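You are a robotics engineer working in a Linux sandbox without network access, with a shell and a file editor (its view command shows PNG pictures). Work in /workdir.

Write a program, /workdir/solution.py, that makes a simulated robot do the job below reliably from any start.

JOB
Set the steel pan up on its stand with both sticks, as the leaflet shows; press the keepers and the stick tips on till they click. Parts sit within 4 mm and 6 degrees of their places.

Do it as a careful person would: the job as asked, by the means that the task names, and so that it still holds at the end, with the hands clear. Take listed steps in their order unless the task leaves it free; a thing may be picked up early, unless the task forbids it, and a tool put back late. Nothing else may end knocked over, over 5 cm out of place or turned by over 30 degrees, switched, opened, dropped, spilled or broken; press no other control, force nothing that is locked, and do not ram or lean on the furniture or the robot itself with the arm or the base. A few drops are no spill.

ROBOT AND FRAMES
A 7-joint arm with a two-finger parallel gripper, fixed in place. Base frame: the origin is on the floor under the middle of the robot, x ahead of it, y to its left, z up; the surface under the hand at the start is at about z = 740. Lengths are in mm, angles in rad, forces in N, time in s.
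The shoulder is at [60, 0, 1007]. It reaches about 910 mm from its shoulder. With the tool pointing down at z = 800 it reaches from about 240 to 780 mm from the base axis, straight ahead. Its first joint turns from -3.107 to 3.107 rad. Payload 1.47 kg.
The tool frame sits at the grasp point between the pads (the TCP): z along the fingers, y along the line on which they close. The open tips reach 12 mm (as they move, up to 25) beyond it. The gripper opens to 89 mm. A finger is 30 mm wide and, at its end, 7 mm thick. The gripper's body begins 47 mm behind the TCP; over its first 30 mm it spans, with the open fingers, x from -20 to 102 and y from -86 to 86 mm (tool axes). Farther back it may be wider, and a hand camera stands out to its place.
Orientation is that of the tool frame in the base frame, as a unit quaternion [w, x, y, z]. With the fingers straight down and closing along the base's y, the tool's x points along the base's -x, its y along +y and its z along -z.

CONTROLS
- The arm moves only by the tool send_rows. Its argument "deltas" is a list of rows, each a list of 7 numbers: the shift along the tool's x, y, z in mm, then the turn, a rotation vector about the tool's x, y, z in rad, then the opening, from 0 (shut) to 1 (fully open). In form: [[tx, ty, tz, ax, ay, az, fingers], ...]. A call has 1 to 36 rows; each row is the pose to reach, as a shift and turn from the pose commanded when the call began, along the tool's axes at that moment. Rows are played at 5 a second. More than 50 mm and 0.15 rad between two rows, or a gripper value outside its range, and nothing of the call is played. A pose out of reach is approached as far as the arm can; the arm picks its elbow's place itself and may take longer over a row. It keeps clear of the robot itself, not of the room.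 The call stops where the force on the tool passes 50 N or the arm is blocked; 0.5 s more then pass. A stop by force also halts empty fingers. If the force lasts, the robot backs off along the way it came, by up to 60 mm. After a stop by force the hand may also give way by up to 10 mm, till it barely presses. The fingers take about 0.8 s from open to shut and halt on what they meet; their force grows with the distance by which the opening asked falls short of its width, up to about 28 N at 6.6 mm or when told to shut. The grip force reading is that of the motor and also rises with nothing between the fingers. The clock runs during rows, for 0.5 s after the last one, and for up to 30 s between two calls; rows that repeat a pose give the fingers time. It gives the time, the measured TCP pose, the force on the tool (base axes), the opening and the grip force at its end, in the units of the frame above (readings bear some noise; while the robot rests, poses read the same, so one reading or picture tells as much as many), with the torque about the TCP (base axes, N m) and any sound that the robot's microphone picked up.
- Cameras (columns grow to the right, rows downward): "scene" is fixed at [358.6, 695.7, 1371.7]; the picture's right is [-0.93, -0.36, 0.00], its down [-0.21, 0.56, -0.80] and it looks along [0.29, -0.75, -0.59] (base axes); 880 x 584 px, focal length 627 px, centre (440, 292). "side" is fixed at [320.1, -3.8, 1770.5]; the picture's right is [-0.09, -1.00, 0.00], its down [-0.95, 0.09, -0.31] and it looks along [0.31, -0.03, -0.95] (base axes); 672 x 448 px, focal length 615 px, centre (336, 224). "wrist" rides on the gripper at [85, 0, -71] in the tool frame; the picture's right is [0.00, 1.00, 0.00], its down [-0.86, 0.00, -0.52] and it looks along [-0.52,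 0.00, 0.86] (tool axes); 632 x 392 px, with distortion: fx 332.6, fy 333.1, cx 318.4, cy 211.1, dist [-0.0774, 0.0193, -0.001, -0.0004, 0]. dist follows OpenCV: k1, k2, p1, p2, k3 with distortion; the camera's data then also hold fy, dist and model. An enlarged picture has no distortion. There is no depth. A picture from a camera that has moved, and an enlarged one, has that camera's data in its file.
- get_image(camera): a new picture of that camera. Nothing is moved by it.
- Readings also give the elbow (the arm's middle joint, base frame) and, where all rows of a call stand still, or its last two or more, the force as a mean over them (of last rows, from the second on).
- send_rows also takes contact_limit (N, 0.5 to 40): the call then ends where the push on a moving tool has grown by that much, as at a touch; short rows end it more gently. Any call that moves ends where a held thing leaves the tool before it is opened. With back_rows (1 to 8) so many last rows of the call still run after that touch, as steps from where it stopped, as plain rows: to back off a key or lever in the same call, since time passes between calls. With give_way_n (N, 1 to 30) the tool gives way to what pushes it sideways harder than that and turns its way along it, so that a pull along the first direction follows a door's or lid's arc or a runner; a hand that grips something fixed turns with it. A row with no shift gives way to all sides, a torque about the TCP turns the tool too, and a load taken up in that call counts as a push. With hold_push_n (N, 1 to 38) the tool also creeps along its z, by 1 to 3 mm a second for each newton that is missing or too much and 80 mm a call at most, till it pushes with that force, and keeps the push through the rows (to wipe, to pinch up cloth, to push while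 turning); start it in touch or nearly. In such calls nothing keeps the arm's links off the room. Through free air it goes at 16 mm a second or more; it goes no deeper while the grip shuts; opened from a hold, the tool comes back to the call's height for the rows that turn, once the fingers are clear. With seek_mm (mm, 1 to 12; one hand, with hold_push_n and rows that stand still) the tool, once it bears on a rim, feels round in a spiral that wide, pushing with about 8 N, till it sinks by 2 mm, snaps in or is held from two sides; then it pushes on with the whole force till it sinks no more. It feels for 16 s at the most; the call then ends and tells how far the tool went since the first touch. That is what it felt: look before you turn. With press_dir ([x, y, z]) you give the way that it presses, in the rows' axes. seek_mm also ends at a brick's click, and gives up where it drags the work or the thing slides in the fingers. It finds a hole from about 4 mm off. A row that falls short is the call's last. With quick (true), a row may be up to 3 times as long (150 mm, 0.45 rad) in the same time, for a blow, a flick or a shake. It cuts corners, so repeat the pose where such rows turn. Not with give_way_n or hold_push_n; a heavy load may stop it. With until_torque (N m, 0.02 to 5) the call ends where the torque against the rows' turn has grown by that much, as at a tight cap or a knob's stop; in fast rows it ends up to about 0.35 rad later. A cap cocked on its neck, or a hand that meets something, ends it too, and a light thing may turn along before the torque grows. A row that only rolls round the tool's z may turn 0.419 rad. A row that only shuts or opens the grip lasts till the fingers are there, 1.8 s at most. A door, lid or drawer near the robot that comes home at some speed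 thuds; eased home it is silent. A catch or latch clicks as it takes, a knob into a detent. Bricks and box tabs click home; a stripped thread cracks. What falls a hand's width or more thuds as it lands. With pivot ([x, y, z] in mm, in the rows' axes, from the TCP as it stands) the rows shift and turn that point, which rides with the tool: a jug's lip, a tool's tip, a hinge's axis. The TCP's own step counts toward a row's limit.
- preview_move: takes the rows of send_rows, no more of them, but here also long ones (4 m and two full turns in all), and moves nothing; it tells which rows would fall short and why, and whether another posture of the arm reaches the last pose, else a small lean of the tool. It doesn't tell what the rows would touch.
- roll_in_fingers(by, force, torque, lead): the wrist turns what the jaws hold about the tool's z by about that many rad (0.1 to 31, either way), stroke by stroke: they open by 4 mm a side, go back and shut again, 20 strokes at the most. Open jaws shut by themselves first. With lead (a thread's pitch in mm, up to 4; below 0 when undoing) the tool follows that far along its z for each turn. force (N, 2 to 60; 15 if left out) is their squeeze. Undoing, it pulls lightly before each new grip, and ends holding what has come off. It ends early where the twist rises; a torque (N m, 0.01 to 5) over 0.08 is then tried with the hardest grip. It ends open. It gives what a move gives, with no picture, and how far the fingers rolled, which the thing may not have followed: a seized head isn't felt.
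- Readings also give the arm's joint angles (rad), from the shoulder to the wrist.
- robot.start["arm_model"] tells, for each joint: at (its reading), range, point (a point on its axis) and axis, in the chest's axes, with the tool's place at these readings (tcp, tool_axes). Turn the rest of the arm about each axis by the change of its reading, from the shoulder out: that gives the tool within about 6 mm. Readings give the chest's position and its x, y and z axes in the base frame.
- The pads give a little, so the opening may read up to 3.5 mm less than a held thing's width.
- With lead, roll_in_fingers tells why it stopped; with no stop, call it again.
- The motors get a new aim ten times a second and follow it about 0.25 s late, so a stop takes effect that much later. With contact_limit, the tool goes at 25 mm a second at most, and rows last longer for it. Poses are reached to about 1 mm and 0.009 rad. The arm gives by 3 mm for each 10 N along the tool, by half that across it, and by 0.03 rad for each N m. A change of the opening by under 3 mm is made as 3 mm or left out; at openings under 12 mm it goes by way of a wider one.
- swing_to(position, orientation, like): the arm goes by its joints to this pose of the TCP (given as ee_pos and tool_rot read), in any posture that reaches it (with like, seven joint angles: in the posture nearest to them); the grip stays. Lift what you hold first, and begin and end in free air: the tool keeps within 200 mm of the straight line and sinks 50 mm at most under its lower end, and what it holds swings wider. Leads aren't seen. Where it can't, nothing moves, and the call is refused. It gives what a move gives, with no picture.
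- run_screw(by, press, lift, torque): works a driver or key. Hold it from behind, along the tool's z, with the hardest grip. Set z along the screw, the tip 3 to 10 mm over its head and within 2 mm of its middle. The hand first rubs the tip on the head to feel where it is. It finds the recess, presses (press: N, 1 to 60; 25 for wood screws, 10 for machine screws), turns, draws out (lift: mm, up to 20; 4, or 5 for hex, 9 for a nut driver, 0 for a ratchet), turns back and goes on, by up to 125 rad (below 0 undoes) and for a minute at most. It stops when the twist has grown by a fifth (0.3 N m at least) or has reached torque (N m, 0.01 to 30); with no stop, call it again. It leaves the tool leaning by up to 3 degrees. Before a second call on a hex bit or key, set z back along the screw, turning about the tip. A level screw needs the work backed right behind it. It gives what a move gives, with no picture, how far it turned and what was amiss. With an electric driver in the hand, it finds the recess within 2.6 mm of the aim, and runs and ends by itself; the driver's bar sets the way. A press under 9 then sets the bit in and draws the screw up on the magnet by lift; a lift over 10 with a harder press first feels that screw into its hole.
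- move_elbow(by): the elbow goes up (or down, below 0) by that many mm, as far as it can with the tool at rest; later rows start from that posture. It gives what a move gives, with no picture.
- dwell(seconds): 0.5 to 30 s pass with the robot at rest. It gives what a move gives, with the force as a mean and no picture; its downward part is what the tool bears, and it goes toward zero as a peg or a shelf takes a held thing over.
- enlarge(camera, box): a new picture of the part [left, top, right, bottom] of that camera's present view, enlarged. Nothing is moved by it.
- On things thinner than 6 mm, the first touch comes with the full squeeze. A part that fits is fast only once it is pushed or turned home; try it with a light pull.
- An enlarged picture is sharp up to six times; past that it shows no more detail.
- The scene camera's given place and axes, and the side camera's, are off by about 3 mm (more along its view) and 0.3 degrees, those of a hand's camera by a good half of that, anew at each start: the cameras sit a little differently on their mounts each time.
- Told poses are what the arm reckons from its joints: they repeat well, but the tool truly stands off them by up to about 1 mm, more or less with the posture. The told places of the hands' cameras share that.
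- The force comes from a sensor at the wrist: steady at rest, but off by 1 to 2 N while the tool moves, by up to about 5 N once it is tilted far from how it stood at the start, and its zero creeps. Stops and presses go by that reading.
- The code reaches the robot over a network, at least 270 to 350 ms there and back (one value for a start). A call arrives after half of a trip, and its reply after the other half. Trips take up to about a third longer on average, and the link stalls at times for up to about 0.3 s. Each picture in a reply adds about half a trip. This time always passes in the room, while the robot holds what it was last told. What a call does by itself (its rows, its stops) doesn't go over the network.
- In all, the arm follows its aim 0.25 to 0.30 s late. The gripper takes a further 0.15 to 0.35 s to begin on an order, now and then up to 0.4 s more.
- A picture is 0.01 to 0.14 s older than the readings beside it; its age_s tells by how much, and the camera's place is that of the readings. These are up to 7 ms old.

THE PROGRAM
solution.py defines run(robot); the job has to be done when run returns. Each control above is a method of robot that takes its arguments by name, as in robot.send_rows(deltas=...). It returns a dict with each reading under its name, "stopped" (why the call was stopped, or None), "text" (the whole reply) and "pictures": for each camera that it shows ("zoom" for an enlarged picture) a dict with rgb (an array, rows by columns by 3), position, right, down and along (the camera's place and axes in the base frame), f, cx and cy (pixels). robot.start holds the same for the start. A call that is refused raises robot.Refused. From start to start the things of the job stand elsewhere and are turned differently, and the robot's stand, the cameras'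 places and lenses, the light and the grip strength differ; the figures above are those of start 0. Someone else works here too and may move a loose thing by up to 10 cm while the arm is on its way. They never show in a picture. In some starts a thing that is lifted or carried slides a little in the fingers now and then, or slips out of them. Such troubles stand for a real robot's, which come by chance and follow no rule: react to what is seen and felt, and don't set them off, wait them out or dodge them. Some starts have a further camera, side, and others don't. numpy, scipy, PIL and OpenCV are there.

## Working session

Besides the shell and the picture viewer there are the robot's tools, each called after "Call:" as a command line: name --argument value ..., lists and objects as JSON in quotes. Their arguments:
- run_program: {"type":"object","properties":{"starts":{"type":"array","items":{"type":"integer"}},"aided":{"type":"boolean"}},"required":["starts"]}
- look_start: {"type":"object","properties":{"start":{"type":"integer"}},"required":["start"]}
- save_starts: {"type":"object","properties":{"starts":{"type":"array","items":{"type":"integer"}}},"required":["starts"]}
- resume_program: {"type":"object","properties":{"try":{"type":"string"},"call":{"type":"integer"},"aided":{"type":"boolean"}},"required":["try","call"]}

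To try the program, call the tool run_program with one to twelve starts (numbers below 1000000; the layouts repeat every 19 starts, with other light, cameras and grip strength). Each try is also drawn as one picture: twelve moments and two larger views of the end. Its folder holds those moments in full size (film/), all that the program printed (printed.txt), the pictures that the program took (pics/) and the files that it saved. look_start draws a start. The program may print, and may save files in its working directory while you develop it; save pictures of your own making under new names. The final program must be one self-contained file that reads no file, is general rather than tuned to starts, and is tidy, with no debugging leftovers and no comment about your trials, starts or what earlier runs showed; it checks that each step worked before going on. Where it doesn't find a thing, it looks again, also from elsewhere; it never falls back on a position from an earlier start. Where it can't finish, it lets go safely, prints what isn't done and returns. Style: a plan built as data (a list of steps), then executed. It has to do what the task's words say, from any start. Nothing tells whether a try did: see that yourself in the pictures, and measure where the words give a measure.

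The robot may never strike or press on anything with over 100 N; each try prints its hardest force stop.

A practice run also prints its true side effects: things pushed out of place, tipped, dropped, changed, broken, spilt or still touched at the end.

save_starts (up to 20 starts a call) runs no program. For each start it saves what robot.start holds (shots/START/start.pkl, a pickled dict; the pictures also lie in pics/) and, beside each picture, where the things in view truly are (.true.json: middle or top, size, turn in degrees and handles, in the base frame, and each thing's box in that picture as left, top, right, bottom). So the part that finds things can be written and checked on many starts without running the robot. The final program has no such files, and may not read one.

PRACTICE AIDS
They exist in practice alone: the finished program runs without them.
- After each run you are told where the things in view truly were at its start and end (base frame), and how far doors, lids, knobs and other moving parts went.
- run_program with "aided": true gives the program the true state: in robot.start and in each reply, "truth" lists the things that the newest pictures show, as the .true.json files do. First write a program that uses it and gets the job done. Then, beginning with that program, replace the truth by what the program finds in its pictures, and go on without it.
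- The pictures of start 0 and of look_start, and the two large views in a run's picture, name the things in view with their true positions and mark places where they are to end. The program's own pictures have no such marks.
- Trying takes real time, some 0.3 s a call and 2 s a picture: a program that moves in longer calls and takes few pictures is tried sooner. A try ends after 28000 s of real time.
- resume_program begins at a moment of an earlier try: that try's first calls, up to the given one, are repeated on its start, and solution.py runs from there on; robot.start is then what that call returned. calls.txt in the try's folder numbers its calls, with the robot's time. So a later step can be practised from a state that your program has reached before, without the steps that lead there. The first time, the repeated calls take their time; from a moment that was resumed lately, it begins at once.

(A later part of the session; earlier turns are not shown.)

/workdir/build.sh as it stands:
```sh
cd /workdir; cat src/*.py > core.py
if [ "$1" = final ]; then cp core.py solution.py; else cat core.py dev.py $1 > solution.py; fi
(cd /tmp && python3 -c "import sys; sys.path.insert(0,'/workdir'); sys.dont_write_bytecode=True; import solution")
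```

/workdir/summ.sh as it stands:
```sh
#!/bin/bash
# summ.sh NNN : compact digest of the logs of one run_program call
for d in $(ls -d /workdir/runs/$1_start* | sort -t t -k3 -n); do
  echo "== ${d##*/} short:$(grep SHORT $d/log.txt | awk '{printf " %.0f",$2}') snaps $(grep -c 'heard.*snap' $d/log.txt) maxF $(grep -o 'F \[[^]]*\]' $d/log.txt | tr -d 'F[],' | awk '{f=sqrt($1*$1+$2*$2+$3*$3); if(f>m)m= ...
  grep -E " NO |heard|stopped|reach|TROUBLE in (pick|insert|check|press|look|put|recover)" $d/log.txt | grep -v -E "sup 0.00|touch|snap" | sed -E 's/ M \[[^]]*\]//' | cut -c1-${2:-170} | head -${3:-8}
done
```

```bash
cd /workdir; ./summ.sh 051 150 5
```

```text
== 051_start1010 short: -0 -0 -0 -0 1 0 -0 0 12 10 snaps 4 maxF 5
  mv 407s [518.3, 213.7, 768.6] F [0.1, 0.4, 0.0] w 23.6 1.8 j [ 0.7 -0.2  0.2  0.6 -0.2] stopped in row 2: the held thing left the tool; the commande
== 051_start1011 short: -1 -0 -0 1 0 0 -0 0 10 10 snaps 4 maxF 5
  TROUBLE in pick the keeper is not where it was
== 051_start1012 short: -0 -0 -0 2 1 1 -1 -1 12 12 snaps 4 maxF 5
== 051_start1013 short: 28 -1 -0 -1 1 1 1 -1 0 12 11 snaps 4 maxF 4
  see [23] pan NO [-2.2  3.8  0.1] [ 0.  -0.   0.2] sup 0.16 col -1.00 at [ 611.6 -366.2  739.7]
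  TROUBLE in pick the pan is not where it was
  mv 475s [516.8, 182.3, 768.1] F [-0.7, -0.7, 0.3] w 18.1 4.6 j [ 0.3  0.1 -0.1  0.6 -0.6] stopped in row 2: the held thing left the tool; the comman
== 051_start1014 short: -1 1 -1 -0 0 -1 -1 -0 9 12 snaps 4 maxF 5
  mv 445s [586.7, 207.9, 875.3] F [-0.2, -0.7, 0.0] w 16.1 0.0 j [0.4 0.  0.  1.  0.6] stopped in row 8: the held thing left the tool; the commanded p
  TROUBLE in insert the stick tip has left the fingers
  mv 528s [585.1, 269.0, 769.3] F [0.2, -1.5, -0.2] w 18.0 3.2 j [ 0.9 -0.5  0.   1.5 -0.8] stopped in row 2: the held thing left the tool; the comman
  see [73] stick NO [ 0.   0.1 -0. ] [-0.1  0.   0. ] sup 0.52 col -1.00 at [599.8 123.6 760. ]
  see [74] stick NO [ 0.   0.1 -0. ] [-0.1  0.   0. ] sup 0.54 col -1.00 at [599.7 123.3 760. ]
== 051_start1015 short: -1 2 -0 -0 0 0 -1 -0 12 12 snaps 4 maxF 5
  see [22] pan NO [ 1.5 -1.1  0.1] [ 0.  -0.   0.1] sup 0.16 col -1.00 at [ 603.6 -298.   738.7]
  TROUBLE in pick the pan is not where it was
== 051_start1016 short: -1 -1 -1 0 0 0 -1 -1 12 12 snaps 4 maxF 5
  mv 428s [520.9, 210.8, 768.1] F [0.4, 0.0, 0.0] w 16.0 0.0 j [ 0.3  0.1 -0.1  0.6 -0. ] stopped in row 2: the held thing left the tool; the commande
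== 051_start1017 short: -1 -0 1 20 -0 1 1 26 -2 -0 12 12 snaps 4 maxF 5
  TROUBLE in pick the stick tip is not where it was
== 051_start1018 short: -1 -1 -0 1 -0 -0 -0 0 11 12 snaps 4 maxF 5
  mv 362s [645.3, 194.8, 949.2] F [0.4, 0.3, 0.3] w 0.0 23.1 j [ 0.6 -0.3  0.1  1.   0.5] stopped in row 4: the held thing left the tool; the commande
  TROUBLE in insert the stick has left the fingers
== 051_start1019 short: -1 -1 -0 1 2 -1 -0 0 12 11 snaps 4 maxF 5
  see [22] pan NO [-0.6  2.3  0.2] [0.  0.  1.2] sup 0.15 col -1.00 at [ 562.  -388.4  739.3]
  TROUBLE in pick the pan is not where it was
== 051_start1020 short: 0 2 -0 -0 1 1 -0 0 11 11 snaps 4 maxF 5
== 051_start1021 short: -1 -1 -1 0 1 -0 1 -2 12 12 snaps 4 maxF 5
  mv 411s [482.1, 204.6, 767.9] F [-0.2, -0.5, -0.4] w 19.6 0.9 j [ 0.9 -0.5  0.3  0.6 -0.3] stopped in row 2: the held thing left the tool; the comma
```

View /workdir/runs/051_start1018/film.png

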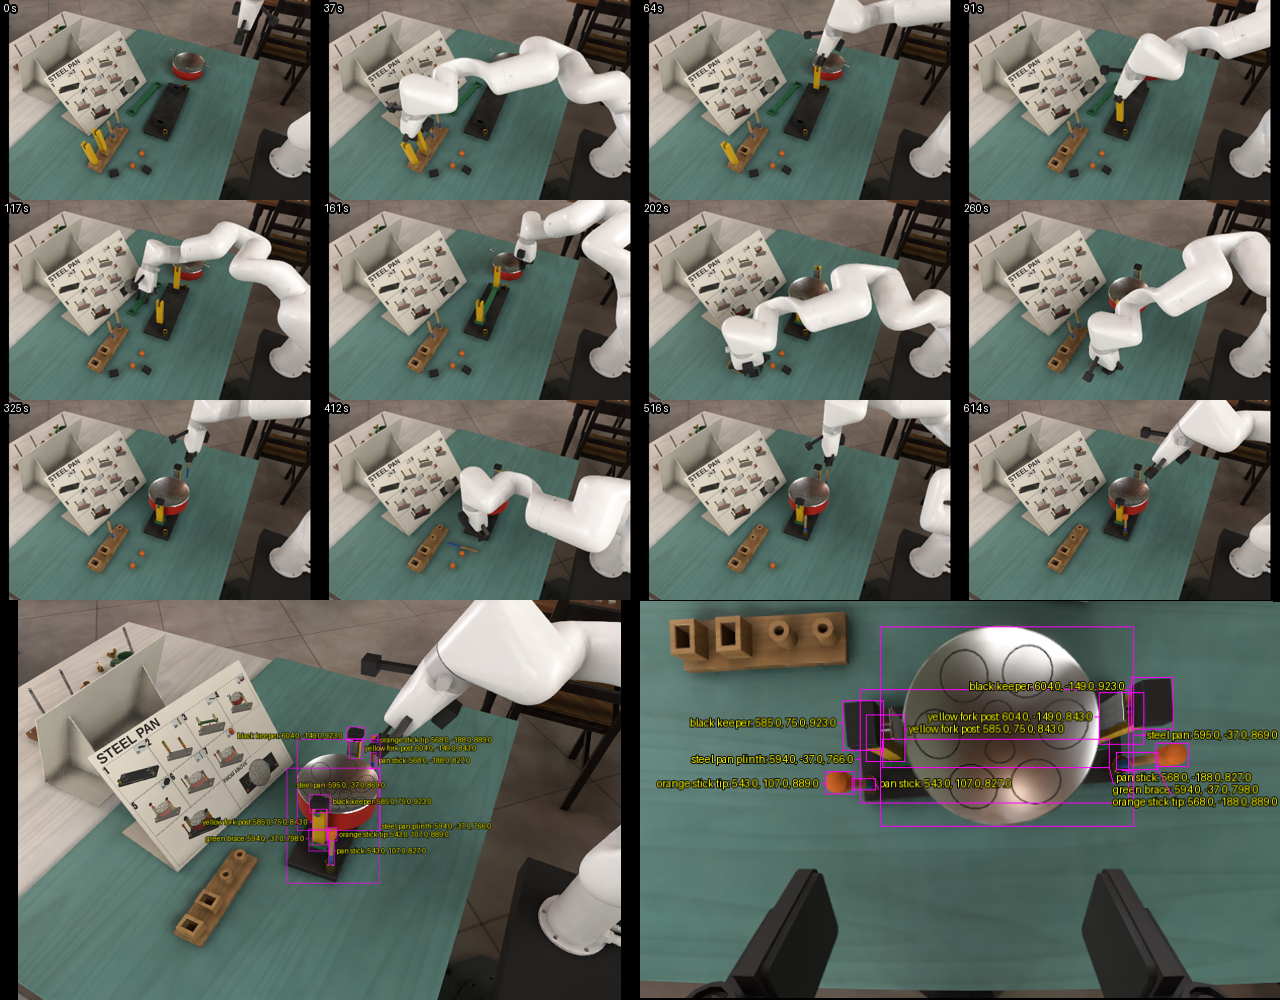

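Call:
run_program --starts '[1022,1023,1024,1025,1026,1027,1028,1029,1030,1031,1032,1033]' --aided false

```text
start 1022: the program ran to its end; ended at 842 s after 328 calls; force stops 0; side effects: none; picture: runs/052_start1022/film.png
truly, at the start (base frame, mm): steel pan plinth middle [605.0, -34.0, 766.0], turned -98.0 degrees; yellow fork post middle [718.0, 389.0, 835.0], turned -93.0 degrees; pan stick middle [713.0, 264.0, 819.0], turned -93.0 degrees; yellow fork post middle [716.0, 329.0, 835.0], turned -93.0 degrees; pan stick middle [710.0, 209.0, 819.0], turned -93.0 degrees; green brace middle [752.0, -21.0, 746.0], turned -91.0 degrees; steel pan middle [622.0, -390.0, 791.0], turned -30.0 degrees; black keeper middle [540.0, 353.0, 748.0], turned -84.0 degrees; orange stick tip middle [650.0, 243.0, 750.0], turned -96.0 degrees; black keeper middle [510.0, 182.0, 748.0], turned -82.0 degrees; orange stick tip middle [592.0, 186.0, 750.0], turned -126.0 degrees
truly, at the end (base frame, mm): steel pan plinth middle [605.0, -34.0, 766.0], turned -98.0 degrees; yellow fork post middle [619.0, 78.0, 843.0], turned -98.0 degrees; pan stick middle [586.0, 118.0, 827.0], turned -158.0 degrees; yellow fork post middle [590.0, -145.0, 843.0], turned -97.0 degrees; pan stick middle [547.0, -176.0, 827.0], turned -82.0 degrees; green brace middle [605.0, -34.0, 798.0], turned -98.0 degrees; steel pan middle [605.0, -33.0, 869.0], turned 83.0 degrees; black keeper middle [619.0, 78.0, 923.0], turned -98.0 degrees; orange stick tip middle [547.0, -176.0, 889.0], turned -89.0 degrees; black keeper middle [590.0, -145.0, 923.0], turned 83.0 degrees; orange stick tip middle [586.0, 118.0, 890.0], turned 77.0 degrees
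brace: the brace has left the fingers
brace: the brace has left the fingers
brace: the brace has left the fingers
right stick tip: stopped in row 7: the held thing left the tool; the commanded pose is now the measured one
Putting it back: the stick tip has left the fingers
Done.

start 1023: the program ran to its end; ended at 490 s after 202 calls; force stops 0; side effects: none; picture: runs/052_start1023/film.png
truly, at the start (base frame, mm): steel pan plinth middle [603.0, -14.0, 766.0], turned -84.0 degrees; yellow fork post middle [684.0, 400.0, 835.0], turned -92.0 degrees; pan stick middle [679.0, 275.0, 819.0], turned -92.0 degrees; yellow fork post middle [682.0, 340.0, 835.0], turned -92.0 degrees; pan stick middle [677.0, 220.0, 819.0], turned -92.0 degrees; green brace middle [721.0, -62.0, 746.0], turned -90.0 degrees; steel pan middle [662.0, -372.0, 791.0], turned 22.0 degrees; black keeper middle [568.0, 371.0, 748.0], turned -111.0 degrees; orange stick tip middle [712.0, 167.0, 750.0], turned -70.0 degrees; black keeper middle [517.0, 206.0, 748.0], turned -107.0 degrees; orange stick tip middle [574.0, 223.0, 750.0], turned -88.0 degrees
truly, at the end (base frame, mm): steel pan plinth middle [603.0, -14.0, 766.0], turned -84.0 degrees; yellow fork post middle [592.0, 98.0, 843.0], turned -84.0 degrees; pan stick middle [550.0, 129.0, 827.0], turned -145.0 degrees; yellow fork post middle [615.0, -125.0, 843.0], turned -84.0 degrees; pan stick middle [580.0, -165.0, 827.0], turned -86.0 degrees; green brace middle [604.0, -14.0, 798.0], turned 96.0 degrees; steel pan middle [603.0, -13.0, 869.0], turned 96.0 degrees; black keeper middle [592.0, 98.0, 923.0], turned -84.0 degrees; orange stick tip middle [550.0, 129.0, 890.0], turned -35.0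 degrees; black keeper middle [615.0, -125.0, 923.0], turned 96.0 degrees; orange stick tip middle [580.0, -165.0, 889.0], turned -97.0 degrees
Done.

start 1024: the program ran to its end; ended at 510 s after 209 calls; force stops 0; side effects: none; picture: runs/052_start1024/film.png
truly, at the start (base frame, mm): steel pan plinth middle [635.0, -51.0, 766.0], turned -92.0 degrees; yellow fork post middle [740.0, 370.0, 835.0], turned -104.0 degrees; pan stick middle [710.0, 248.0, 819.0], turned -104.0 degrees; yellow fork post middle [725.0, 311.0, 835.0], turned -104.0 degrees; pan stick middle [697.0, 195.0, 819.0], turned -104.0 degrees; green brace middle [772.0, -43.0, 746.0], turned -89.0 degrees; steel pan middle [661.0, -369.0, 791.0], turned 14.0 degrees; black keeper middle [550.0, 316.0, 748.0], turned -127.0 degrees; orange stick tip middle [468.0, 173.0, 750.0], turned -119.0 degrees; black keeper middle [542.0, 224.0, 748.0], turned -68.0 degrees; orange stick tip middle [519.0, 145.0, 750.0], turned -78.0 degrees
truly, at the end (base frame, mm): steel pan plinth middle [635.0, -51.0, 766.0], turned -92.0 degrees; yellow fork post middle [638.0, 61.0, 843.0], turned -92.0 degrees; pan stick middle [601.0, 98.0, 827.0], turned -153.0 degrees; yellow fork post middle [631.0, -162.0, 843.0], turned -91.0 degrees; pan stick middle [592.0, -198.0, 827.0], turned -92.0 degrees; green brace middle [635.0, -51.0, 798.0], turned -92.0 degrees; steel pan middle [635.0, -49.0, 869.0], turned 88.0 degrees; black keeper middle [631.0, -162.0, 923.0], turned 89.0 degrees; orange stick tip middle [601.0, 98.0, 889.0], turned 149.0 degrees; black keeper middle [638.0, 61.0, 923.0], turned -91.0 degrees; orange stick tip middle [592.0, -198.0, 889.0],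 turned -81.0 degrees
Done.

start 1025: the program ran to its end; ended at 493 s after 203 calls; force stops 0; side effects: none; picture: runs/052_start1025/film.png
truly, at the start (base frame, mm): steel pan plinth middle [577.0, -43.0, 766.0], turned -87.0 degrees; yellow fork post middle [681.0, 367.0, 835.0], turned -88.0 degrees; pan stick middle [685.0, 242.0, 819.0], turned -88.0 degrees; yellow fork post middle [683.0, 307.0, 835.0], turned -88.0 degrees; pan stick middle [686.0, 187.0, 819.0], turned -88.0 degrees; green brace middle [704.0, -38.0, 746.0], turned -92.0 degrees; steel pan middle [643.0, -385.0, 791.0], turned 13.0 degrees; black keeper middle [561.0, 398.0, 748.0], turned -121.0 degrees; orange stick tip middle [479.0, 191.0, 750.0], turned -51.0 degrees; black keeper middle [541.0, 179.0, 748.0], turned -85.0 degrees; orange stick tip middle [616.0, 211.0, 750.0], turned -74.0 degrees
truly, at the end (base frame, mm): steel pan plinth middle [577.0, -43.0, 766.0], turned -87.0 degrees; yellow fork post middle [570.0, 69.0, 843.0], turned -86.0 degrees; pan stick middle [532.0, 103.0, 828.0], turned -131.0 degrees; yellow fork post middle [584.0, -154.0, 843.0], turned -86.0 degrees; pan stick middle [548.0, -193.0, 827.0], turned -71.0 degrees; green brace middle [577.0, -43.0, 798.0], turned -86.0 degrees; steel pan middle [577.0, -42.0, 869.0], turned 94.0 degrees; black keeper middle [570.0, 69.0, 923.0], turned -86.0 degrees; orange stick tip middle [548.0, -193.0, 889.0], turned -62.0 degrees; black keeper middle [584.0, -154.0, 923.0], turned 93.0 degrees; orange stick tip middle [534.0, 103.0, 890.0], turned -146.0 degrees
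Done.

start 1026: the program ran to its end; ended at 495 s after 210 calls; force stops 0; side effects: none; picture: runs/052_start1026/film.png
truly, at the start (base frame, mm): steel pan plinth middle [608.0, -43.0, 766.0], turned -83.0 degrees; yellow fork post middle [710.0, 351.0, 835.0], turned -85.0 degrees; pan stick middle [721.0, 226.0, 819.0], turned -85.0 degrees; yellow fork post middle [715.0, 291.0, 835.0], turned -85.0 degrees; pan stick middle [726.0, 171.0, 819.0], turned -85.0 degrees; green brace middle [760.0, -108.0, 746.0], turned -108.0 degrees; steel pan middle [685.0, -354.0, 791.0], turned 0.0 degrees; black keeper middle [510.0, 307.0, 748.0], turned -71.0 degrees; orange stick tip middle [645.0, 238.0, 750.0], turned -106.0 degrees; black keeper middle [641.0, 357.0, 748.0], turned -77.0 degrees; orange stick tip middle [591.0, 231.0, 750.0], turned -78.0 degrees; post holder middle [718.0, 261.0, 758.0], turned -85.0 degrees
truly, at the end (base frame, mm): steel pan plinth middle [608.0, -43.0, 766.0], turned -83.0 degrees; yellow fork post middle [594.0, 68.0, 843.0], turned -83.0 degrees; pan stick middle [551.0, 99.0, 827.0], turned -127.0 degrees; yellow fork post middle [622.0, -154.0, 843.0], turned -83.0 degrees; pan stick middle [589.0, -194.0, 827.0], turned -53.0 degrees; green brace middle [609.0, -43.0, 798.0], turned 97.0 degrees; steel pan middle [609.0, -43.0, 869.0], turned 97.0 degrees; black keeper middle [622.0, -154.0, 923.0], turned 98.0 degrees; orange stick tip middle [551.0, 99.0, 889.0], turned -143.0 degrees; black keeper middle [594.0, 68.0, 923.0], turned 97.0 degrees; orange stick tip middle [589.0, -194.0, 890.0], turned -71.0 degrees
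Done.

start 1027: the program ran to its end; ended at 498 s after 211 calls; force stops 0; side effects: none; picture: runs/052_start1027/film.png
truly, at the start (base frame, mm): steel pan plinth middle [577.0, -22.0, 766.0], turned -81.0 degrees; yellow fork post middle [710.0, 399.0, 835.0], turned -100.0 degrees; pan stick middle [689.0, 276.0, 819.0], turned -100.0 degrees; yellow fork post middle [700.0, 340.0, 835.0], turned -100.0 degrees; pan stick middle [679.0, 222.0, 819.0], turned -100.0 degrees; green brace middle [708.0, -10.0, 746.0], turned -92.0 degrees; steel pan middle [612.0, -389.0, 791.0], turned 11.0 degrees; black keeper middle [511.0, 409.0, 748.0], turned -86.0 degrees; orange stick tip middle [533.0, 281.0, 750.0], turned -91.0 degrees; black keeper middle [483.0, 229.0, 748.0], turned -53.0 degrees; orange stick tip middle [556.0, 228.0, 750.0], turned -119.0 degrees
truly, at the end (base frame, mm): steel pan plinth middle [577.0, -22.0, 766.0], turned -81.0 degrees; yellow fork post middle [559.0, 88.0, 843.0], turned -81.0 degrees; pan stick middle [518.0, 118.0, 828.0], turned -141.0 degrees; yellow fork post middle [595.0, -133.0, 843.0], turned -81.0 degrees; pan stick middle [564.0, -174.0, 827.0], turned -81.0 degrees; green brace middle [578.0, -22.0, 798.0], turned 99.0 degrees; steel pan middle [577.0, -22.0, 869.0], turned 99.0 degrees; black keeper middle [559.0, 88.0, 923.0], turned -81.0 degrees; orange stick tip middle [520.0, 119.0, 889.0], turned -172.0 degrees; black keeper middle [595.0, -133.0, 923.0], turned -81.0 degrees; orange stick tip middle [564.0, -174.0, 890.0], turned -111.0 degrees
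Done.

start 1028: the program ran to its end; ended at 480 s after 201 calls; force stops 0; side effects: none; picture: runs/052_start1028/film.png
truly, at the start (base frame, mm): steel pan plinth middle [569.0, -32.0, 766.0], turned -83.0 degrees; yellow fork post middle [733.0, 338.0, 835.0], turned -93.0 degrees; pan stick middle [727.0, 213.0, 819.0], turned -93.0 degrees; yellow fork post middle [730.0, 278.0, 835.0], turned -93.0 degrees; pan stick middle [724.0, 159.0, 819.0], turned -93.0 degrees; green brace middle [717.0, -22.0, 746.0], turned -85.0 degrees; steel pan middle [625.0, -338.0, 791.0], turned 13.0 degrees; black keeper middle [542.0, 314.0, 748.0], turned -57.0 degrees; orange stick tip middle [640.0, 251.0, 750.0], turned -69.0 degrees; black keeper middle [655.0, 350.0, 748.0], turned -75.0 degrees; orange stick tip middle [531.0, 189.0, 750.0], turned -76.0 degrees
truly, at the end (base frame, mm): steel pan plinth middle [569.0, -32.0, 766.0], turned -83.0 degrees; yellow fork post middle [556.0, 79.0, 843.0], turned -83.0 degrees; pan stick middle [514.0, 111.0, 827.0], turned -128.0 degrees; yellow fork post middle [582.0, -143.0, 843.0], turned -83.0 degrees; pan stick middle [547.0, -184.0, 827.0], turned -69.0 degrees; green brace middle [569.0, -32.0, 798.0], turned -83.0 degrees; steel pan middle [568.0, -32.0, 869.0], turned 97.0 degrees; black keeper middle [582.0, -143.0, 923.0], turned 97.0 degrees; orange stick tip middle [514.0, 111.0, 889.0], turned -138.0 degrees; black keeper middle [556.0, 79.0, 923.0], turned -83.0 degrees; orange stick tip middle [547.0, -184.0, 890.0], turned -85.0 degrees
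Done.

start 1029: the program ran to its end; ended at 501 s after 207 calls; force stops 0; side effects: none; picture: runs/052_start1029/film.png
truly, at the start (base frame, mm): steel pan plinth middle [585.0, -26.0, 766.0], turned -98.0 degrees; yellow fork post middle [736.0, 380.0, 835.0], turned -97.0 degrees; pan stick middle [722.0, 256.0, 819.0], turned -97.0 degrees; yellow fork post middle [729.0, 320.0, 835.0], turned -97.0 degrees; pan stick middle [715.0, 201.0, 819.0], turned -97.0 degrees; green brace middle [745.0, -66.0, 746.0], turned -77.0 degrees; steel pan middle [653.0, -356.0, 791.0], turned -29.0 degrees; black keeper middle [632.0, 374.0, 748.0], turned -103.0 degrees; orange stick tip middle [590.0, 255.0, 750.0], turned -94.0 degrees; black keeper middle [538.0, 301.0, 748.0], turned -101.0 degrees; orange stick tip middle [519.0, 214.0, 750.0], turned -70.0 degrees
truly, at the end (base frame, mm): steel pan plinth middle [585.0, -26.0, 766.0], turned -98.0 degrees; yellow fork post middle [601.0, 85.0, 843.0], turned -98.0 degrees; pan stick middle [568.0, 126.0, 827.0], turned -158.0 degrees; yellow fork post middle [569.0, -137.0, 843.0], turned -98.0 degrees; pan stick middle [526.0, -167.0, 827.0], turned -97.0 degrees; green brace middle [585.0, -27.0, 798.0], turned -98.0 degrees; steel pan middle [585.0, -26.0, 869.0], turned 82.0 degrees; black keeper middle [601.0, 85.0, 923.0], turned -98.0 degrees; orange stick tip middle [568.0, 126.0, 890.0], turned 168.0 degrees; black keeper middle [569.0, -137.0, 923.0], turned 82.0 degrees; orange stick tip middle [526.0, -167.0, 890.0], turned -79.0 degrees
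Done.

start 1030: the program ran to its end; ended at 498 s after 211 calls; force stops 0; side effects: none; picture: runs/052_start1030/film.png
truly, at the start (base frame, mm): steel pan plinth middle [581.0, -33.0, 766.0], turned -100.0 degrees; yellow fork post middle [776.0, 337.0, 835.0], turned -103.0 degrees; pan stick middle [746.0, 215.0, 819.0], turned -103.0 degrees; yellow fork post middle [762.0, 278.0, 835.0], turned -103.0 degrees; pan stick middle [734.0, 162.0, 819.0], turned -103.0 degrees; green brace middle [725.0, -39.0, 746.0], turned -98.0 degrees; steel pan middle [558.0, -340.0, 791.0], turned -9.0 degrees; black keeper middle [642.0, 362.0, 748.0], turned -93.0 degrees; orange stick tip middle [543.0, 192.0, 750.0], turned -75.0 degrees; black keeper middle [549.0, 258.0, 748.0], turned -103.0 degrees; orange stick tip middle [633.0, 177.0, 750.0], turned -91.0 degrees
truly, at the end (base frame, mm): steel pan plinth middle [581.0, -33.0, 766.0], turned -100.0 degrees; yellow fork post middle [601.0, 78.0, 843.0], turned -100.0 degrees; pan stick middle [569.0, 120.0, 827.0], turned -161.0 degrees; yellow fork post middle [561.0, -143.0, 843.0], turned -100.0 degrees; pan stick middle [518.0, -171.0, 827.0], turned -100.0 degrees; green brace middle [582.0, -33.0, 798.0], turned -100.0 degrees; steel pan middle [581.0, -33.0, 869.0], turned 80.0 degrees; black keeper middle [601.0, 78.0, 923.0], turned -100.0 degrees; orange stick tip middle [569.0, 120.0, 889.0], turned -116.0 degrees; black keeper middle [561.0, -143.0, 923.0], turned 80.0 degrees; orange stick tip middle [518.0, -171.0, 889.0], turned -86.0 degrees
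Done.

start 1031: the program ran to its end; ended at 549 s after 215 calls; force stops 0; side effects: none; picture: runs/052_start1031/film.png
truly, at the start (base frame, mm): steel pan plinth middle [608.0, -30.0, 766.0], turned -84.0 degrees; yellow fork post middle [711.0, 364.0, 835.0], turned -88.0 degrees; pan stick middle [716.0, 239.0, 819.0], turned -88.0 degrees; yellow fork post middle [714.0, 304.0, 835.0], turned -88.0 degrees; pan stick middle [719.0, 184.0, 819.0], turned -88.0 degrees; green brace middle [731.0, -17.0, 746.0], turned -89.0 degrees; steel pan middle [640.0, -335.0, 791.0], turned 4.0 degrees; black keeper middle [535.0, 395.0, 748.0], turned -107.0 degrees; orange stick tip middle [523.0, 176.0, 750.0], turned -116.0 degrees; black keeper middle [499.0, 329.0, 748.0], turned -75.0 degrees; orange stick tip middle [499.0, 110.0, 750.0], turned -108.0 degrees; post holder middle [715.0, 274.0, 758.0], turned -88.0 degrees
truly, at the end (base frame, mm): steel pan plinth middle [608.0, -30.0, 766.0], turned -84.0 degrees; yellow fork post middle [597.0, 82.0, 843.0], turned -84.0 degrees; pan stick middle [555.0, 114.0, 827.0], turned -129.0 degrees; yellow fork post middle [620.0, -141.0, 843.0], turned -84.0 degrees; pan stick middle [585.0, -180.0, 827.0], turned -69.0 degrees; green brace middle [609.0, -30.0, 798.0], turned 96.0 degrees; steel pan middle [609.0, -29.0, 869.0], turned 96.0 degrees; black keeper middle [597.0, 82.0, 923.0], turned -84.0 degrees; orange stick tip middle [585.0, -180.0, 890.0], turned -65.0 degrees; black keeper middle [620.0, -141.0, 923.0], turned 96.0 degrees; orange stick tip middle [555.0, 114.0, 889.0], turned 48.0 degrees
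Done.

start 1032: the program ran to its end; ended at 511 s after 212 calls; force stops 0; side effects: none; picture: runs/052_start1032/film.png
truly, at the start (base frame, mm): steel pan plinth middle [605.0, -30.0, 766.0], turned -77.0 degrees; yellow fork post middle [712.0, 414.0, 835.0], turned -93.0 degrees; pan stick middle [706.0, 290.0, 819.0], turned -93.0 degrees; yellow fork post middle [709.0, 354.0, 835.0], turned -93.0 degrees; pan stick middle [703.0, 235.0, 819.0], turned -93.0 degrees; green brace middle [776.0, -30.0, 746.0], turned -86.0 degrees; steel pan middle [611.0, -366.0, 791.0], turned 25.0 degrees; black keeper middle [563.0, 416.0, 748.0], turned -109.0 degrees; orange stick tip middle [591.0, 282.0, 750.0], turned -112.0 degrees; black keeper middle [609.0, 337.0, 748.0], turned -63.0 degrees; orange stick tip middle [516.0, 182.0, 750.0], turned -126.0 degrees
truly, at the end (base frame, mm): steel pan plinth middle [605.0, -30.0, 766.0], turned -77.0 degrees; yellow fork post middle [579.0, 79.0, 843.0], turned -77.0 degrees; pan stick middle [534.0, 105.0, 827.0], turned -137.0 degrees; yellow fork post middle [630.0, -139.0, 843.0], turned -77.0 degrees; pan stick middle [600.0, -183.0, 827.0], turned -77.0 degrees; green brace middle [605.0, -30.0, 798.0], turned -77.0 degrees; steel pan middle [604.0, -29.0, 869.0], turned 103.0 degrees; black keeper middle [579.0, 79.0, 923.0], turned 103.0 degrees; orange stick tip middle [534.0, 106.0, 890.0], turned 171.0 degrees; black keeper middle [630.0, -139.0, 923.0], turned 104.0 degrees; orange stick tip middle [600.0, -183.0, 889.0], turned -158.0 degrees
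Done.

start 1033: the program ran to its end; ended at 500 s after 202 calls; force stops 0; side effects: none; picture: runs/052_start1033/film.png
truly, at the start (base frame, mm): steel pan plinth middle [621.0, -26.0, 766.0], turned -97.0 degrees; yellow fork post middle [750.0, 392.0, 835.0], turned -111.0 degrees; pan stick middle [705.0, 276.0, 819.0], turned -111.0 degrees; yellow fork post middle [729.0, 336.0, 835.0], turned -111.0 degrees; pan stick middle [686.0, 224.0, 819.0], turned -111.0 degrees; green brace middle [753.0, -35.0, 746.0], turned -91.0 degrees; steel pan middle [593.0, -374.0, 791.0], turned -17.0 degrees; black keeper middle [484.0, 390.0, 748.0], turned -55.0 degrees; orange stick tip middle [576.0, 282.0, 750.0], turned -100.0 degrees; black keeper middle [485.0, 212.0, 748.0], turned -80.0 degrees; orange stick tip middle [506.0, 93.0, 750.0], turned -111.0 degrees
truly, at the end (base frame, mm): steel pan plinth middle [621.0, -26.0, 766.0], turned -97.0 degrees; yellow fork post middle [634.0, 85.0, 843.0], turned -97.0 degrees; pan stick middle [600.0, 125.0, 827.0], turned -173.0 degrees; yellow fork post middle [608.0, -137.0, 843.0], turned -96.0 degrees; pan stick middle [566.0, -169.0, 827.0], turned -126.0 degrees; green brace middle [621.0, -27.0, 798.0], turned 83.0 degrees; steel pan middle [621.0, -25.0, 869.0], turned 83.0 degrees; black keeper middle [634.0, 85.0, 923.0], turned -96.0 degrees; orange stick tip middle [600.0, 125.0, 890.0], turned 164.0 degrees; black keeper middle [608.0, -137.0, 923.0], turned 84.0 degrees; orange stick tip middle [566.0, -169.0, 889.0], turned 167.0 degrees
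Done.
```

```bash
cd /workdir; grep -nE "PERFORM|chose|IDENT|TROUBLE in (pick|insert|set_down|check)|left the tool|heard|HELD.*SLID|DRAWN|SHORT|PUSHED" runs/052_start1022/log.txt | sed -E 's/ M \[[^]]*\]//' | cut -c1-230 | sed -n 7,60p
```

```text
102:PERFORM brace  cpu 12
103:  chose grip 0 cost 16 open 42 [751. -47. 770.] tilt 27 cam +0.5 j [0.5 1.2 1.9] over 0 -> seat [607.  -9. 822.] tilt 27 cam +0.5 j [0.6 0.9 2. ] over 0
123:  mv 133s [704.8, -51.0, 919.7] F [0.4, 0.2, -0.1] w 0.0 22.1 j [ 0.3 -0.3 -0.3  1.3  1.7] stopped in row 6: the held thing left the tool; the commanded pose is now the measured one ['heard: thud']
124:  TROUBLE in insert the brace has left the fingers
133:PERFORM brace  cpu 13
160:  IDENT [21, 22, 23, 24] brace near [691.  58. 863.] -> (array([721.4, -24.4, 746. ]), 'up', array([-0.,  0.,  1.]), 'z axis', array([-0., -0.,  1.])) 3.6s 0.58/18 0.30/-109 0.17/-284 0.12/-164 0.19/-217 0.13/-261 0.17/-237 0.
161:  chose grip 0 cost 16 open 42 [721. -49. 771.] tilt 27 cam +0.5 j [0.5 1.1 1.9] over 0 -> seat [608.  -9. 822.] tilt 27 cam +0.5 j [0.6 0.9 2. ] over 0
182:  mv 208s [721.3, -50.1, 974.7] F [0.4, 0.0, 0.3] w 0.0 22.3 j [ 0.4 -0.5 -0.1  1.4  1.6] stopped in row 8: the held thing left the tool; the commanded pose is now the measured one ['heard: thud']
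183:  TROUBLE in insert the brace has left the fingers
192:PERFORM brace  cpu 21
219:  IDENT [30, 31, 32, 33] brace near [682.  59. 864.] -> None 2.4s 0.17/-126 0.22/-217 0.14/-204 0.18/-147 0.16/-235 0.23/-178 0.14/-261 0.11/-303 0.16/-124
234:  IDENT [34, 35, 36, 37] brace near [698. -37. 796.] -> (array([709., -25., 746.]), 'up', array([0., 0., 1.]), 'z axis', array([ 0., -0.,  1.])) 4.3s 0.96/416 0.46/-61 0.59/32 0.23/-251 0.10/-230 0.06/-362 0.08/-397 0.95/411 0
235:  chose grip 0 cost 77 open 42 [708. -50. 771.] tilt 27 cam +0.5 j [0.5 1.1 2. ] over 0 -> seat [608.  -9. 822.] tilt 27 cam +0.5 j [0.6 0.9 2. ] over 0
255:  mv 309s [707.9, -50.7, 906.1] F [0.4, 0.4, 0.3] w 0.0 21.1 j [ 0.3 -0.3 -0.3  1.2  1.8] stopped in row 5: the held thing left the tool; the commanded pose is now the measured one 
256:  TROUBLE in insert the brace has left the fingers
265:PERFORM brace  cpu 33
293:  IDENT [43, 44, 45, 46] brace near [702. -46. 781.] -> (array([709.7, -30.9, 746.7]), 'up', array([0.  , 0.02, 1.  ]), 'z axis', array([ 0.02, -0.01,  1.  ])) 3.5s 0.97/404 0.62/22 0.46/-40 0.19/-155 0.16/-224 0.16/-263 0.11/
294:  chose grip 2 cost 105 open 42 [710. -31. 769.] tilt 10 cam +0.2 j [0.2 0.9 1.6] over 0 -> seat [605. -34. 820.] tilt 10 cam +0.2 j [0.2 0.8 1.7] over 0
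330:  SHORT 1.0
340:PERFORM pan  cpu 41
341:  chose grip 0 cost 7 open 20 [ 553. -326.  831.] tilt 0 cam -0.0 j [0.  0.9 1.5] over 0 -> seat [ 571. -121.  910.] tilt 0 cam +0.0 j [0.  1.  0.1] over 0
380:  SHORT 1.2
390:PERFORM right keeper  cpu 43
391:  chose grip 0 cost 23 open 51 [510. 182. 767.] tilt 0 cam +0.0 j [0.  0.6 1.3] over 0 -> seat [ 589. -144.  942.] tilt 0 cam +0.0 j [0.  1.1 1.4] over 0
436:  SHORT -0.7
451:  mv 516s [590.2, -143.3, 956.1] F [0.2, 0.1, 0.3] w 0.0 16.4 j [-0.7  0.5 -0.2  1.1  0.1] stopped in row 17: touch ['heard: snap']
461:PERFORM left keeper  cpu 46
462:  chose grip 0 cost 18 open 51 [541. 352. 767.] tilt 0 cam -0.0 j [0.  0.8 1.1] over 0 -> seat [617.  78. 942.] tilt 0 cam +0.0 j [0.  1.1 1.3] over 0
495:  SHORT 0.8
513:  mv 572s [621.0, 77.6, 956.4] F [-1.1, 0.1, 3.8] w 0.0 22.0 j [-0.3  0.5 -0.2  1.2  0. ] stopped in row 20: touch ['heard: snap']
523:PERFORM right stick  cpu 48
524:  chose grip 1 cost 9 open 28 [709. 208. 877.] tilt 8 cam +0.1 j [0.  1.  0.1] over 0 -> seat [ 545. -175.  885.] tilt 8 cam +0.1 j [0.1 0.8 0.9] over 0
555:  SHORT -0.6
565:PERFORM left stick  cpu 52
566:  chose grip 1 cost 9 open 28 [712. 263. 877.] tilt 8 cam +0.1 j [0.  1.  0.1] over 0 -> seat [585. 119. 885.] tilt 8 cam +0.1 j [0.2 0.8 1. ] over 0
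602:  SHORT -0.2
612:PERFORM right stick tip  cpu 54
613:  chose grip 0 cost 11 open 37 [650. 242. 768.] tilt 0 cam +0.0 j [0.  0.9 0.4] over 0 -> seat [ 543. -175.  907.] tilt 0 cam +0.0 j [0.  1.  0.5] over 0
628:  mv 679s [650.4, 242.9, 795.4] F [0.1, 0.3, -0.1] w 20.5 0.0 j [ 0.2  0.2 -0.2  0.9  0.5] stopped in row 7: the held thing left the tool; the commanded pose is now the measured one 
629:  TROUBLE in pick stopped in row 7: the held thing left the tool; the commanded pose is now the measured one
630:  TROUBLE in perform stopped in row 7: the held thing left the tool; the commanded pose is now the measured one
640:PERFORM right stick tip  cpu 56
667:  IDENT [87, 88, 89, 90] stick tip near [650. 241. 754.] -> (array([650. , 243. , 750.5]), 'up', array([-0., -0.,  1.]), 'z axis', array([-0.,  0.,  1.])) 1.8s 1.00/64 0.85/51 0.53/6 0.52/4 0.62/9 0.49/-2 0.85/50
668:  chose grip 0 cost 11 open 37 [650. 243. 768.] tilt 0 cam +0.0 j [0.  0.9 0.4] over 0 -> seat [ 548. -175.  907.] tilt 0 cam +0.0 j [0.  1.  0.5] over 0
701:  SHORT 11.0
705:  PUSHED True 4.6
720:  mv 780s [548.1, -175.5, 923.6] F [0.3, 0.2, 2.3] w 0.0 22.2 j [ 0.2 -0.5  0.1  1.  -0.2] stopped in row 18: touch ['heard: snap']
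730:PERFORM left stick tip  cpu 64
731:  chose grip 0 cost 20 open 37 [591. 186. 768.] tilt 0 cam -0.0 j [0.  0.7 1.8] over 0 -> seat [586. 118. 907.] tilt 0 cam +0.0 j [0.  1.  0.9] over 0
784:  SHORT 9.7
787:  mv 831s [585.2, 117.2, 907.1] F [-0.1, 0.7, 1.0] w 18.2 26.8 j [ 0.7 -0.5  0.2  1.   0.8] stopped in row 11: touch ['heard: snap']
788:  PUSHED True -0.6
```

```bash
cd /workdir; sed -n '112,123p;172,182p;246,255p;304,322p' runs/052_start1022/log.txt | grep -v "^  err" | cut -c1-200; echo; for d in runs/04[3]_* runs/05[12]_* runs/03[0-9]_* runs/04[0-2]_*; do grep -h "TROUBLE in perform.*\(left the\|held thing\)" $d/log.txt 2>/dev/null | sed -E "s|.*perform |$d |" ; done | cut -c1-90
```

```text
  see [17] brace OK [ 0.5  0.6 -0.4] [-0.   0.  -0.1] sup 0.99 col 0.98 at [752.  -21.2 739.3]
  mv 126s [750.9, -46.7, 768.8] F [0.4, 0.1, 0.3] M [0.01, 0.06, -0.02] w 42.2 0.1 j [ 0.2 -0.2 -0.3  1.1  1.8]  
  mv 128s [750.9, -46.4, 769.1] F [0.4, 0.1, 0.4] M [-0.02, 0.07, -0.03] w 23.9 28.5 j [ 0.2 -0.2 -0.3  1.1  1.8]  
  mv 131s [751.3, -46.5, 806.8] F [0.4, 0.3, -0.3] M [-0.04, 0.06, -0.02] w 23.9 27.4 j [ 0.2 -0.2 -0.3  1.2  1.8]  
STATE 51 insert
INSERT brace cpu 13
  route [[682, -53, 975], [681, -52, 975], [678, -46, 975], [673, -38, 975], [662, -28, 975], [647, -19, 975], [628, -12, 975], [607, -9, 975]] gap 19
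  mv 133s [704.8, -51.0, 919.7] F [0.4, 0.2, -0.1] M [-0.03, 0.06, -0.02] w 0.0 22.1 j [ 0.3 -0.3 -0.3  1.3  1.7] stopped in row 6: the held thing left the tool; the commanded pose is now the measured
  see [26] brace OK [ 0.   0.5 -0.4] [-0.   0.  -0.3] sup 0.98 col 0.98 at [722.3 -24.8 739.5]
  mv 200s [722.0, -49.9, 769.8] F [0.6, 0.3, 0.5] M [-0.01, 0.08, -0.02] w 41.4 0.1 j [ 0.4 -0.5 -0.1  1.   1.7]  
  mv 202s [721.9, -50.1, 769.8] F [0.6, 0.2, 0.3] M [-0.05, 0.09, -0.02] w 23.9 27.8 j [ 0.4 -0.5 -0.1  1.   1.7]  
  mv 205s [721.5, -50.5, 808.5] F [0.7, 0.2, -0.4] M [-0.04, 0.09, -0.03] w 23.9 27.7 j [ 0.4 -0.5 -0.1  1.1  1.7]  
STATE 78 insert
INSERT brace cpu 20
  route [[722, -50, 975], [715, -49, 975], [707, -44, 975], [696, -36, 975], [680, -27, 975], [659, -18, 975], [635, -11, 975], [608, -9, 975]] gap 19
  mv 208s [721.3, -50.1, 974.7] F [0.4, 0.0, 0.3] M [0.02, 0.05, -0.01] w 0.0 22.3 j [ 0.4 -0.5 -0.1  1.4  1.6] stopped in row 8: the held thing left the tool; the commanded pose is now the measured o
  mv 302s [708.0, -51.3, 770.6] F [0.6, 0.5, 0.5] M [-0.04, 0.08, -0.01] w 41.4 0.0 j [ 0.2 -0.3 -0.3  1.   1.9]  
  mv 304s [708.1, -50.9, 769.8] F [0.9, 0.6, 0.5] M [-0.05, 0.11, -0.03] w 23.9 27.7 j [ 0.2 -0.3 -0.3  1.   1.9]  
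  mv 307s [708.3, -51.0, 808.8] F [0.3, 0.5, -0.2] M [-0.06, 0.05, -0.01] w 23.9 27.5 j [ 0.2 -0.3 -0.3  1.1  1.8]  
STATE 113 insert
INSERT brace cpu 32
  route [[708, -51, 975], [704, -50, 975], [698, -45, 975], [688, -37, 975], [674, -27, 975], [656, -18, 975], [633, -11, 975], [608, -9, 975]] gap 19
  mv 309s [707.9, -50.7, 906.1] F [0.4, 0.4, 0.3] M [-0.04, 0.06, -0.01] w 0.0 21.1 j [ 0.3 -0.3 -0.3  1.2  1.8] stopped in row 5: the held thing left the tool; the commanded pose is now the measured 
  see [48] brace OK [-0.   0.1  0. ] [ 0.  -0.   0.1] sup 1.00 col 0.98 at [710.2 -29.6 740.8]
  mv 384s [710.2, -30.1, 769.0] F [-0.2, 0.2, 0.1] M [-0.04, -0.04, 0.0] w 42.6 0.0 j [-0.2  0.2  0.1  0.9 -1.5]  
  mv 386s [710.1, -30.1, 769.2] F [-0.2, 0.3, 0.2] M [-0.03, -0.02, 0.01] w 23.9 28.1 j [-0.2  0.2  0.1  0.9 -1.5]  
  mv 388s [710.1, -30.1, 807.9] F [-0.1, 0.3, -0.7] M [-0.04, -0.02, 0.0] w 23.9 28.2 j [-0.2  0.2  0.1  1.  -1.5]  
STATE 141 insert
INSERT brace cpu 40
  route [[710, -30, 973], [605, -34, 973]] gap 19
  mv 392s [605.0, -33.3, 972.6] F [-0.5, 0.3, -0.2] M [-0.04, -0.1, -0.01] w 23.9 28.0 j [-0.3  0.2  0.1  1.2 -1.6]  
  see [49] brace OK [ 0.1  0.6 -0.3] [ 0.  -0.3 -0.3] sup 1.00 col 0.98 at [604.3 -33.  943.8]
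  HELD 49 brace 1.00/38 1.00/45 1.00/38 
  see [49] plinth OK [ 0.  -0.2 -0.4] [-0.  -0.   0.1] sup 1.00 col 0.90 at [604.4 -33.6 740. ]
  see [49] fork post NO [0. 0. 0.] [ 0.  0. -0.] sup 0.00 col -1.00 at [ 589.5 -144.6  760. ]
  see [49] fork post NO [0. 0. 0.] [ 0.  0. -0.] sup 0.00 col -1.00 at [619.3  77.4 760. ]
  mv 394s [605.5, -33.3, 964.6] F [-0.1, 0.3, -0.6] M [-0.04, -0.03, 0.01] w 23.9 27.8 j [-0.3  0.2  0.1  1.2 -1.6]  

runs/043_start1006 stopped in row 3: the held thing left the tool; the commanded pose is n
runs/051_start1014 the stick tip has left the fingers
runs/051_start1018 the stick has left the fingers
runs/052_start1022 the brace has left the fingers
runs/052_start1022 the brace has left the fingers
runs/052_start1022 the brace has left the fingers
runs/052_start1022 stopped in row 7: the held thing left the tool; the commanded pose is n
runs/033_start3 the keeper has left the fingers
runs/033_start3 the stick has left the fingers
runs/033_start4 the keeper has left the fingers
runs/033_start4 the stick has left the fingers
runs/033_start5 the keeper has left the fingers
runs/033_start5 the stick has left the fingers
runs/036_start17 the fork post has left the fingers
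runs/036_start17 the keeper has left the fingers
runs/036_start17 the stick has left the fingers
runs/036_start2 the keeper has left the fingers
runs/037_start55 the fork post has left the fingers
runs/037_start55 the fork post has left the fingers
runs/037_start55 the fork post has left the fingers
runs/037_start63 the keeper has left the fingers
runs/042_start74 the fork post has left the fingers
runs/042_start90 the pan has left the fingers
runs/042_start90 the stick tip has left the fingers
```

```bash
cd /workdir; grep -n -B4 -A1 "TROUBLE in insert the keeper" runs/050_start224/log.txt | cut -c1-260 | head -20; grep -hE -A1 "INSERT (right|left) (keeper|stick)" runs/052_start102[3-6]/log.txt | grep -v "^--" | cut -c1-200
```

```text
353-STATE 144 insert
354-INSERT right keeper cpu 31
355-  route [[502, 141, 833], [494, 100, 856], [486, 58, 880], [478, 17, 904], [470, -25, 928], [462, -66, 951], [454, -107, 975], [589, -144, 975]] gap 16
356-  mv 372s [459.2, -83.3, 961.5] F [0.5, 0.4, 0.0] M [-0.06, 0.06, 0.01] w 0.0 23.0 j [-0.9  0.6  0.2  1.1  1.1] stopped in row 26: the held thing left the tool; the commanded pose is now the measured one ['heard: thud']
357:  TROUBLE in insert the keeper has left the fingers
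358-  TROUBLE in perform the keeper has left the fingers
--
504-STATE 222 insert
505-INSERT right keeper cpu 59
506-  route [[524, 341, 808], [508, 329, 808], [492, 317, 808], [476, 305, 808], [459, 293, 808], [443, 282, 808], [427, 270, 808], [455, -108, 975], [590, -145, 975]] gap 22
507-  mv 604s [431.6, 273.7, 808.7] F [0.9, 0.2, 0.6] M [-0.02, 0.13, 0.01] w 19.6 1.5 j [ 0.9 -0.2  0.1  0.6  2.1] stopped in row 27: the held thing left the tool; the commanded pose is now the measured one 
508:  TROUBLE in insert the keeper has left the fingers
509-  TROUBLE in perform the keeper has left the fingers
INSERT right keeper cpu 17
  route [[497, 198, 808], [476, 188, 808], [454, 178, 808], [433, 169, 808], [412, 159, 808], [390, 150, 808], [477, -94, 975], [614, -125, 975]] gap 22
INSERT left keeper cpu 20
  route [[511, 331, 809], [591, 98, 975]] gap 9
INSERT right stick cpu 23
  route [[544, 174, 949], [448, -115, 949], [448, -115, 967], [579, -165, 967]] gap 18
INSERT left stick cpu 25
  route [[615, 247, 949], [582, 189, 958], [549, 131, 967]] gap 18
INSERT right stick tip cpu 27
  route [[382, 140, 813], [513, -144, 948], [579, -165, 948]] gap 11
INSERT left stick tip cpu 30
  route [[678, 158, 880], [644, 149, 948], [549, 130, 948]] gap 4
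INSERT right keeper cpu 17
  route [[531, 303, 809], [511, 290, 809], [491, 278, 809], [472, 265, 809], [452, 253, 809], [433, 240, 809], [495, -124, 975], [630, -163, 975]] gap 22
INSERT left keeper cpu 19
  route [[568, 237, 809], [634, 62, 975]] gap 4
INSERT right stick cpu 22
  route [[562, 153, 949], [462, -143, 949], [462, -143, 967], [590, -198, 967]] gap 19
INSERT left stick cpu 24
  route [[579, 197, 949], [588, 148, 958], [598, 99, 967]] gap 19
INSERT right stick tip cpu 27
  route [[453, 123, 813], [523, -174, 948], [588, -199, 948]] gap 11
INSERT left stick tip cpu 30
  route [[501, 154, 846], [534, 135, 880], [566, 117, 914], [599, 98, 948]] gap 8
INSERT right keeper cpu 18
  route [[409, 130, 809], [415, 95, 833], [420, 60, 856], [426, 25, 880], [431, -9, 904], [437, -44, 928], [443, -79, 952], [448, -114, 975], [582, -153, 975]] gap 22
INSERT left keeper cpu 20
  route [[565, 234, 892], [568, 70, 975]] gap 13
INSERT right stick cpu 23
  route [[552, 147, 967], [419, -133, 967], [545, -193, 967]] gap 6
INSERT left stick cpu 26
  route [[554, 191, 949], [541, 147, 958], [528, 104, 967]] gap 19
INSERT right stick tip cpu 29
  route [[416, 162, 948], [480, -168, 948], [545, -194, 948]] gap 11
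INSERT left stick tip cpu 31
  route [[595, 203, 858], [573, 195, 903], [551, 187, 948], [530, 103, 948]] gap 16
INSERT right keeper cpu 18
  route [[507, 248, 833], [503, 187, 857], [500, 127, 880], [497, 66, 904], [494, 5, 928], [490, -56, 952], [487, -116, 975], [622, -153, 975]] gap 22
INSERT left keeper cpu 21
  route [[623, 347, 809], [606, 337, 809], [589, 326, 809], [572, 316, 809], [555, 305, 809], [538, 295, 809], [521, 284, 809], [593, 69, 975]] gap 7
INSERT right stick cpu 24
  route [[624, 145, 993], [523, 118, 1037], [524, -166, 1037], [588, -194, 967]] gap 19
INSERT left stick cpu 27
  route [[654, 205, 949], [588, 183, 949], [551, 101, 967]] gap 18
INSERT right stick tip cpu 30
  route [[463, 176, 813], [458, -146, 948], [589, -194, 948]] gap 15
INSERT left stick tip cpu 33
  route [[579, 213, 948], [566, 157, 948], [552, 101, 948]] gap 14
```

```bash
cd /workdir; bash build.sh final; cp -r src /tmp/src_052; wc -l solution.py; awk 'length>120' solution.py; grep -nE "open\(|pickle|import os|truth|imwrite|TODO|debug|start [0-9]|trial|time\.sleep" solution.py; python3 - <<'E'
import ast,re,collections
src=open('/workdir/solution.py').read(); t=ast.parse(src)
words=collections.Counter(re.findall(r'[A-Za-z_]\w*',src))
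defs=set()
for n in ast.walk(t):
    if isinstance(n,(ast.FunctionDef,ast.ClassDef)): defs.add(n.name)
    if isinstance(n,ast.Name) and isinstance(n.ctx,ast.Store): defs.add(n.id)
    if isinstance(n,ast.Attribute) and isinstance(n.ctx,ast.Store): defs.add(n.attr)
    if isinstance(n,ast.alias): defs.add(n.asname or n.name)
print('used once:',[d for d in defs if words[d]<2])
for f in ast.walk(t):
    if isinstance(f,ast.FunctionDef):
        st={n.id for n in ast.walk(f) if isinstance(n,ast.Name) and isinstance(n.ctx,ast.Store)}|{a.arg for a in f.args.args}
        ld={n.id for n in ast.walk(f) if isinstance(n,ast.Name) and isinstance(n.ctx,ast.Load)}
        if st-ld-{'_','self'}: print(f.name,st-ld-{'_','self'})
E
grep -n "print(" solution.py; grep -n "#" solution.py | grep -v -- "----" | cut -c1-150
```

```text
1691 solution.py
used once: ['run']
659:            print(f"The arm keeps its posture: {refusal}")
1354:            print(f"The hand stops short: {trouble}")
1656:            print(f"Putting it back: {trouble}")
1677:                print(f"{step.name}: {trouble}")
1691:    print("Not done: " + ", ".join(step.name for step in left) if left else "Done.")
98:        # an edge is two points and the two quads that meet there
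370:ASLANT = turn(x=55 * DEG)        # a flat part that is let go like this falls flat
421:    pose: np.ndarray             # of the tool, in the thing's frame
422:    width: float                 # between the pads
467:    turns: list                  # turns about its upright that leave it the same
469:    rests: list = (UPRIGHT,)     # the ways it can be laid on a level top
470:    mark: tuple = ()             # points and their colours, which tell how it is turned
472:    hollow: bool = False         # whether it is a cap, open at its underside
543:    seat: np.ndarray = None      # its place on the plinth, once it is mounted
607:        self.aim = self.pose         # the pose last commanded
608:        self.opening = self.width    # the opening last commanded
640:            # out of touch, the measured pose keeps rounding from adding up in the aim
717:        self.error = np.eye(4)       # of the camera's told pose on the hand
718:        self.mount = None            # its true pose there
723:        self.ground = np.zeros(GRID.shape[:2], bool)     # the cells that are known to be table
1148:SLACKS = ((18, 0), (9, 30), (5, 70))     # how much wider than a part the fingers open, and at what cost
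1157:    opening: float = 0.0         # of the fingers on their way to it
1159:    start_turn: np.ndarray = None    # the part's own turns that suit the grip at the two ends
1174:        self.blanks = 0              # how often it has found no move at all
1260:    seat: np.ndarray             # where it ends, on the plinth
1261:    depth: float                 # how far it goes in
1262:    hosts: tuple = ()            # the seats of the parts whose tops it goes on
1263:    slack: float = 4.0           # how far short of its seat it may be let go
1265:    from_front: float = 0.0      # how far it is slid in level, between its hosts
1298:        self.stale = True        # whether the table has to be looked over before the next move
1299:        self.move = None         # the move under way, while its part is in the hand
1300:        self.grasp = None        # the part's pose in the tool frame when it was taken or last slid
1301:        self.hold = None         # the same as last seen
1302:        self.origin = None       # where it was taken from
1598:            # the arm gives outward under the push, so the push slants inward
```

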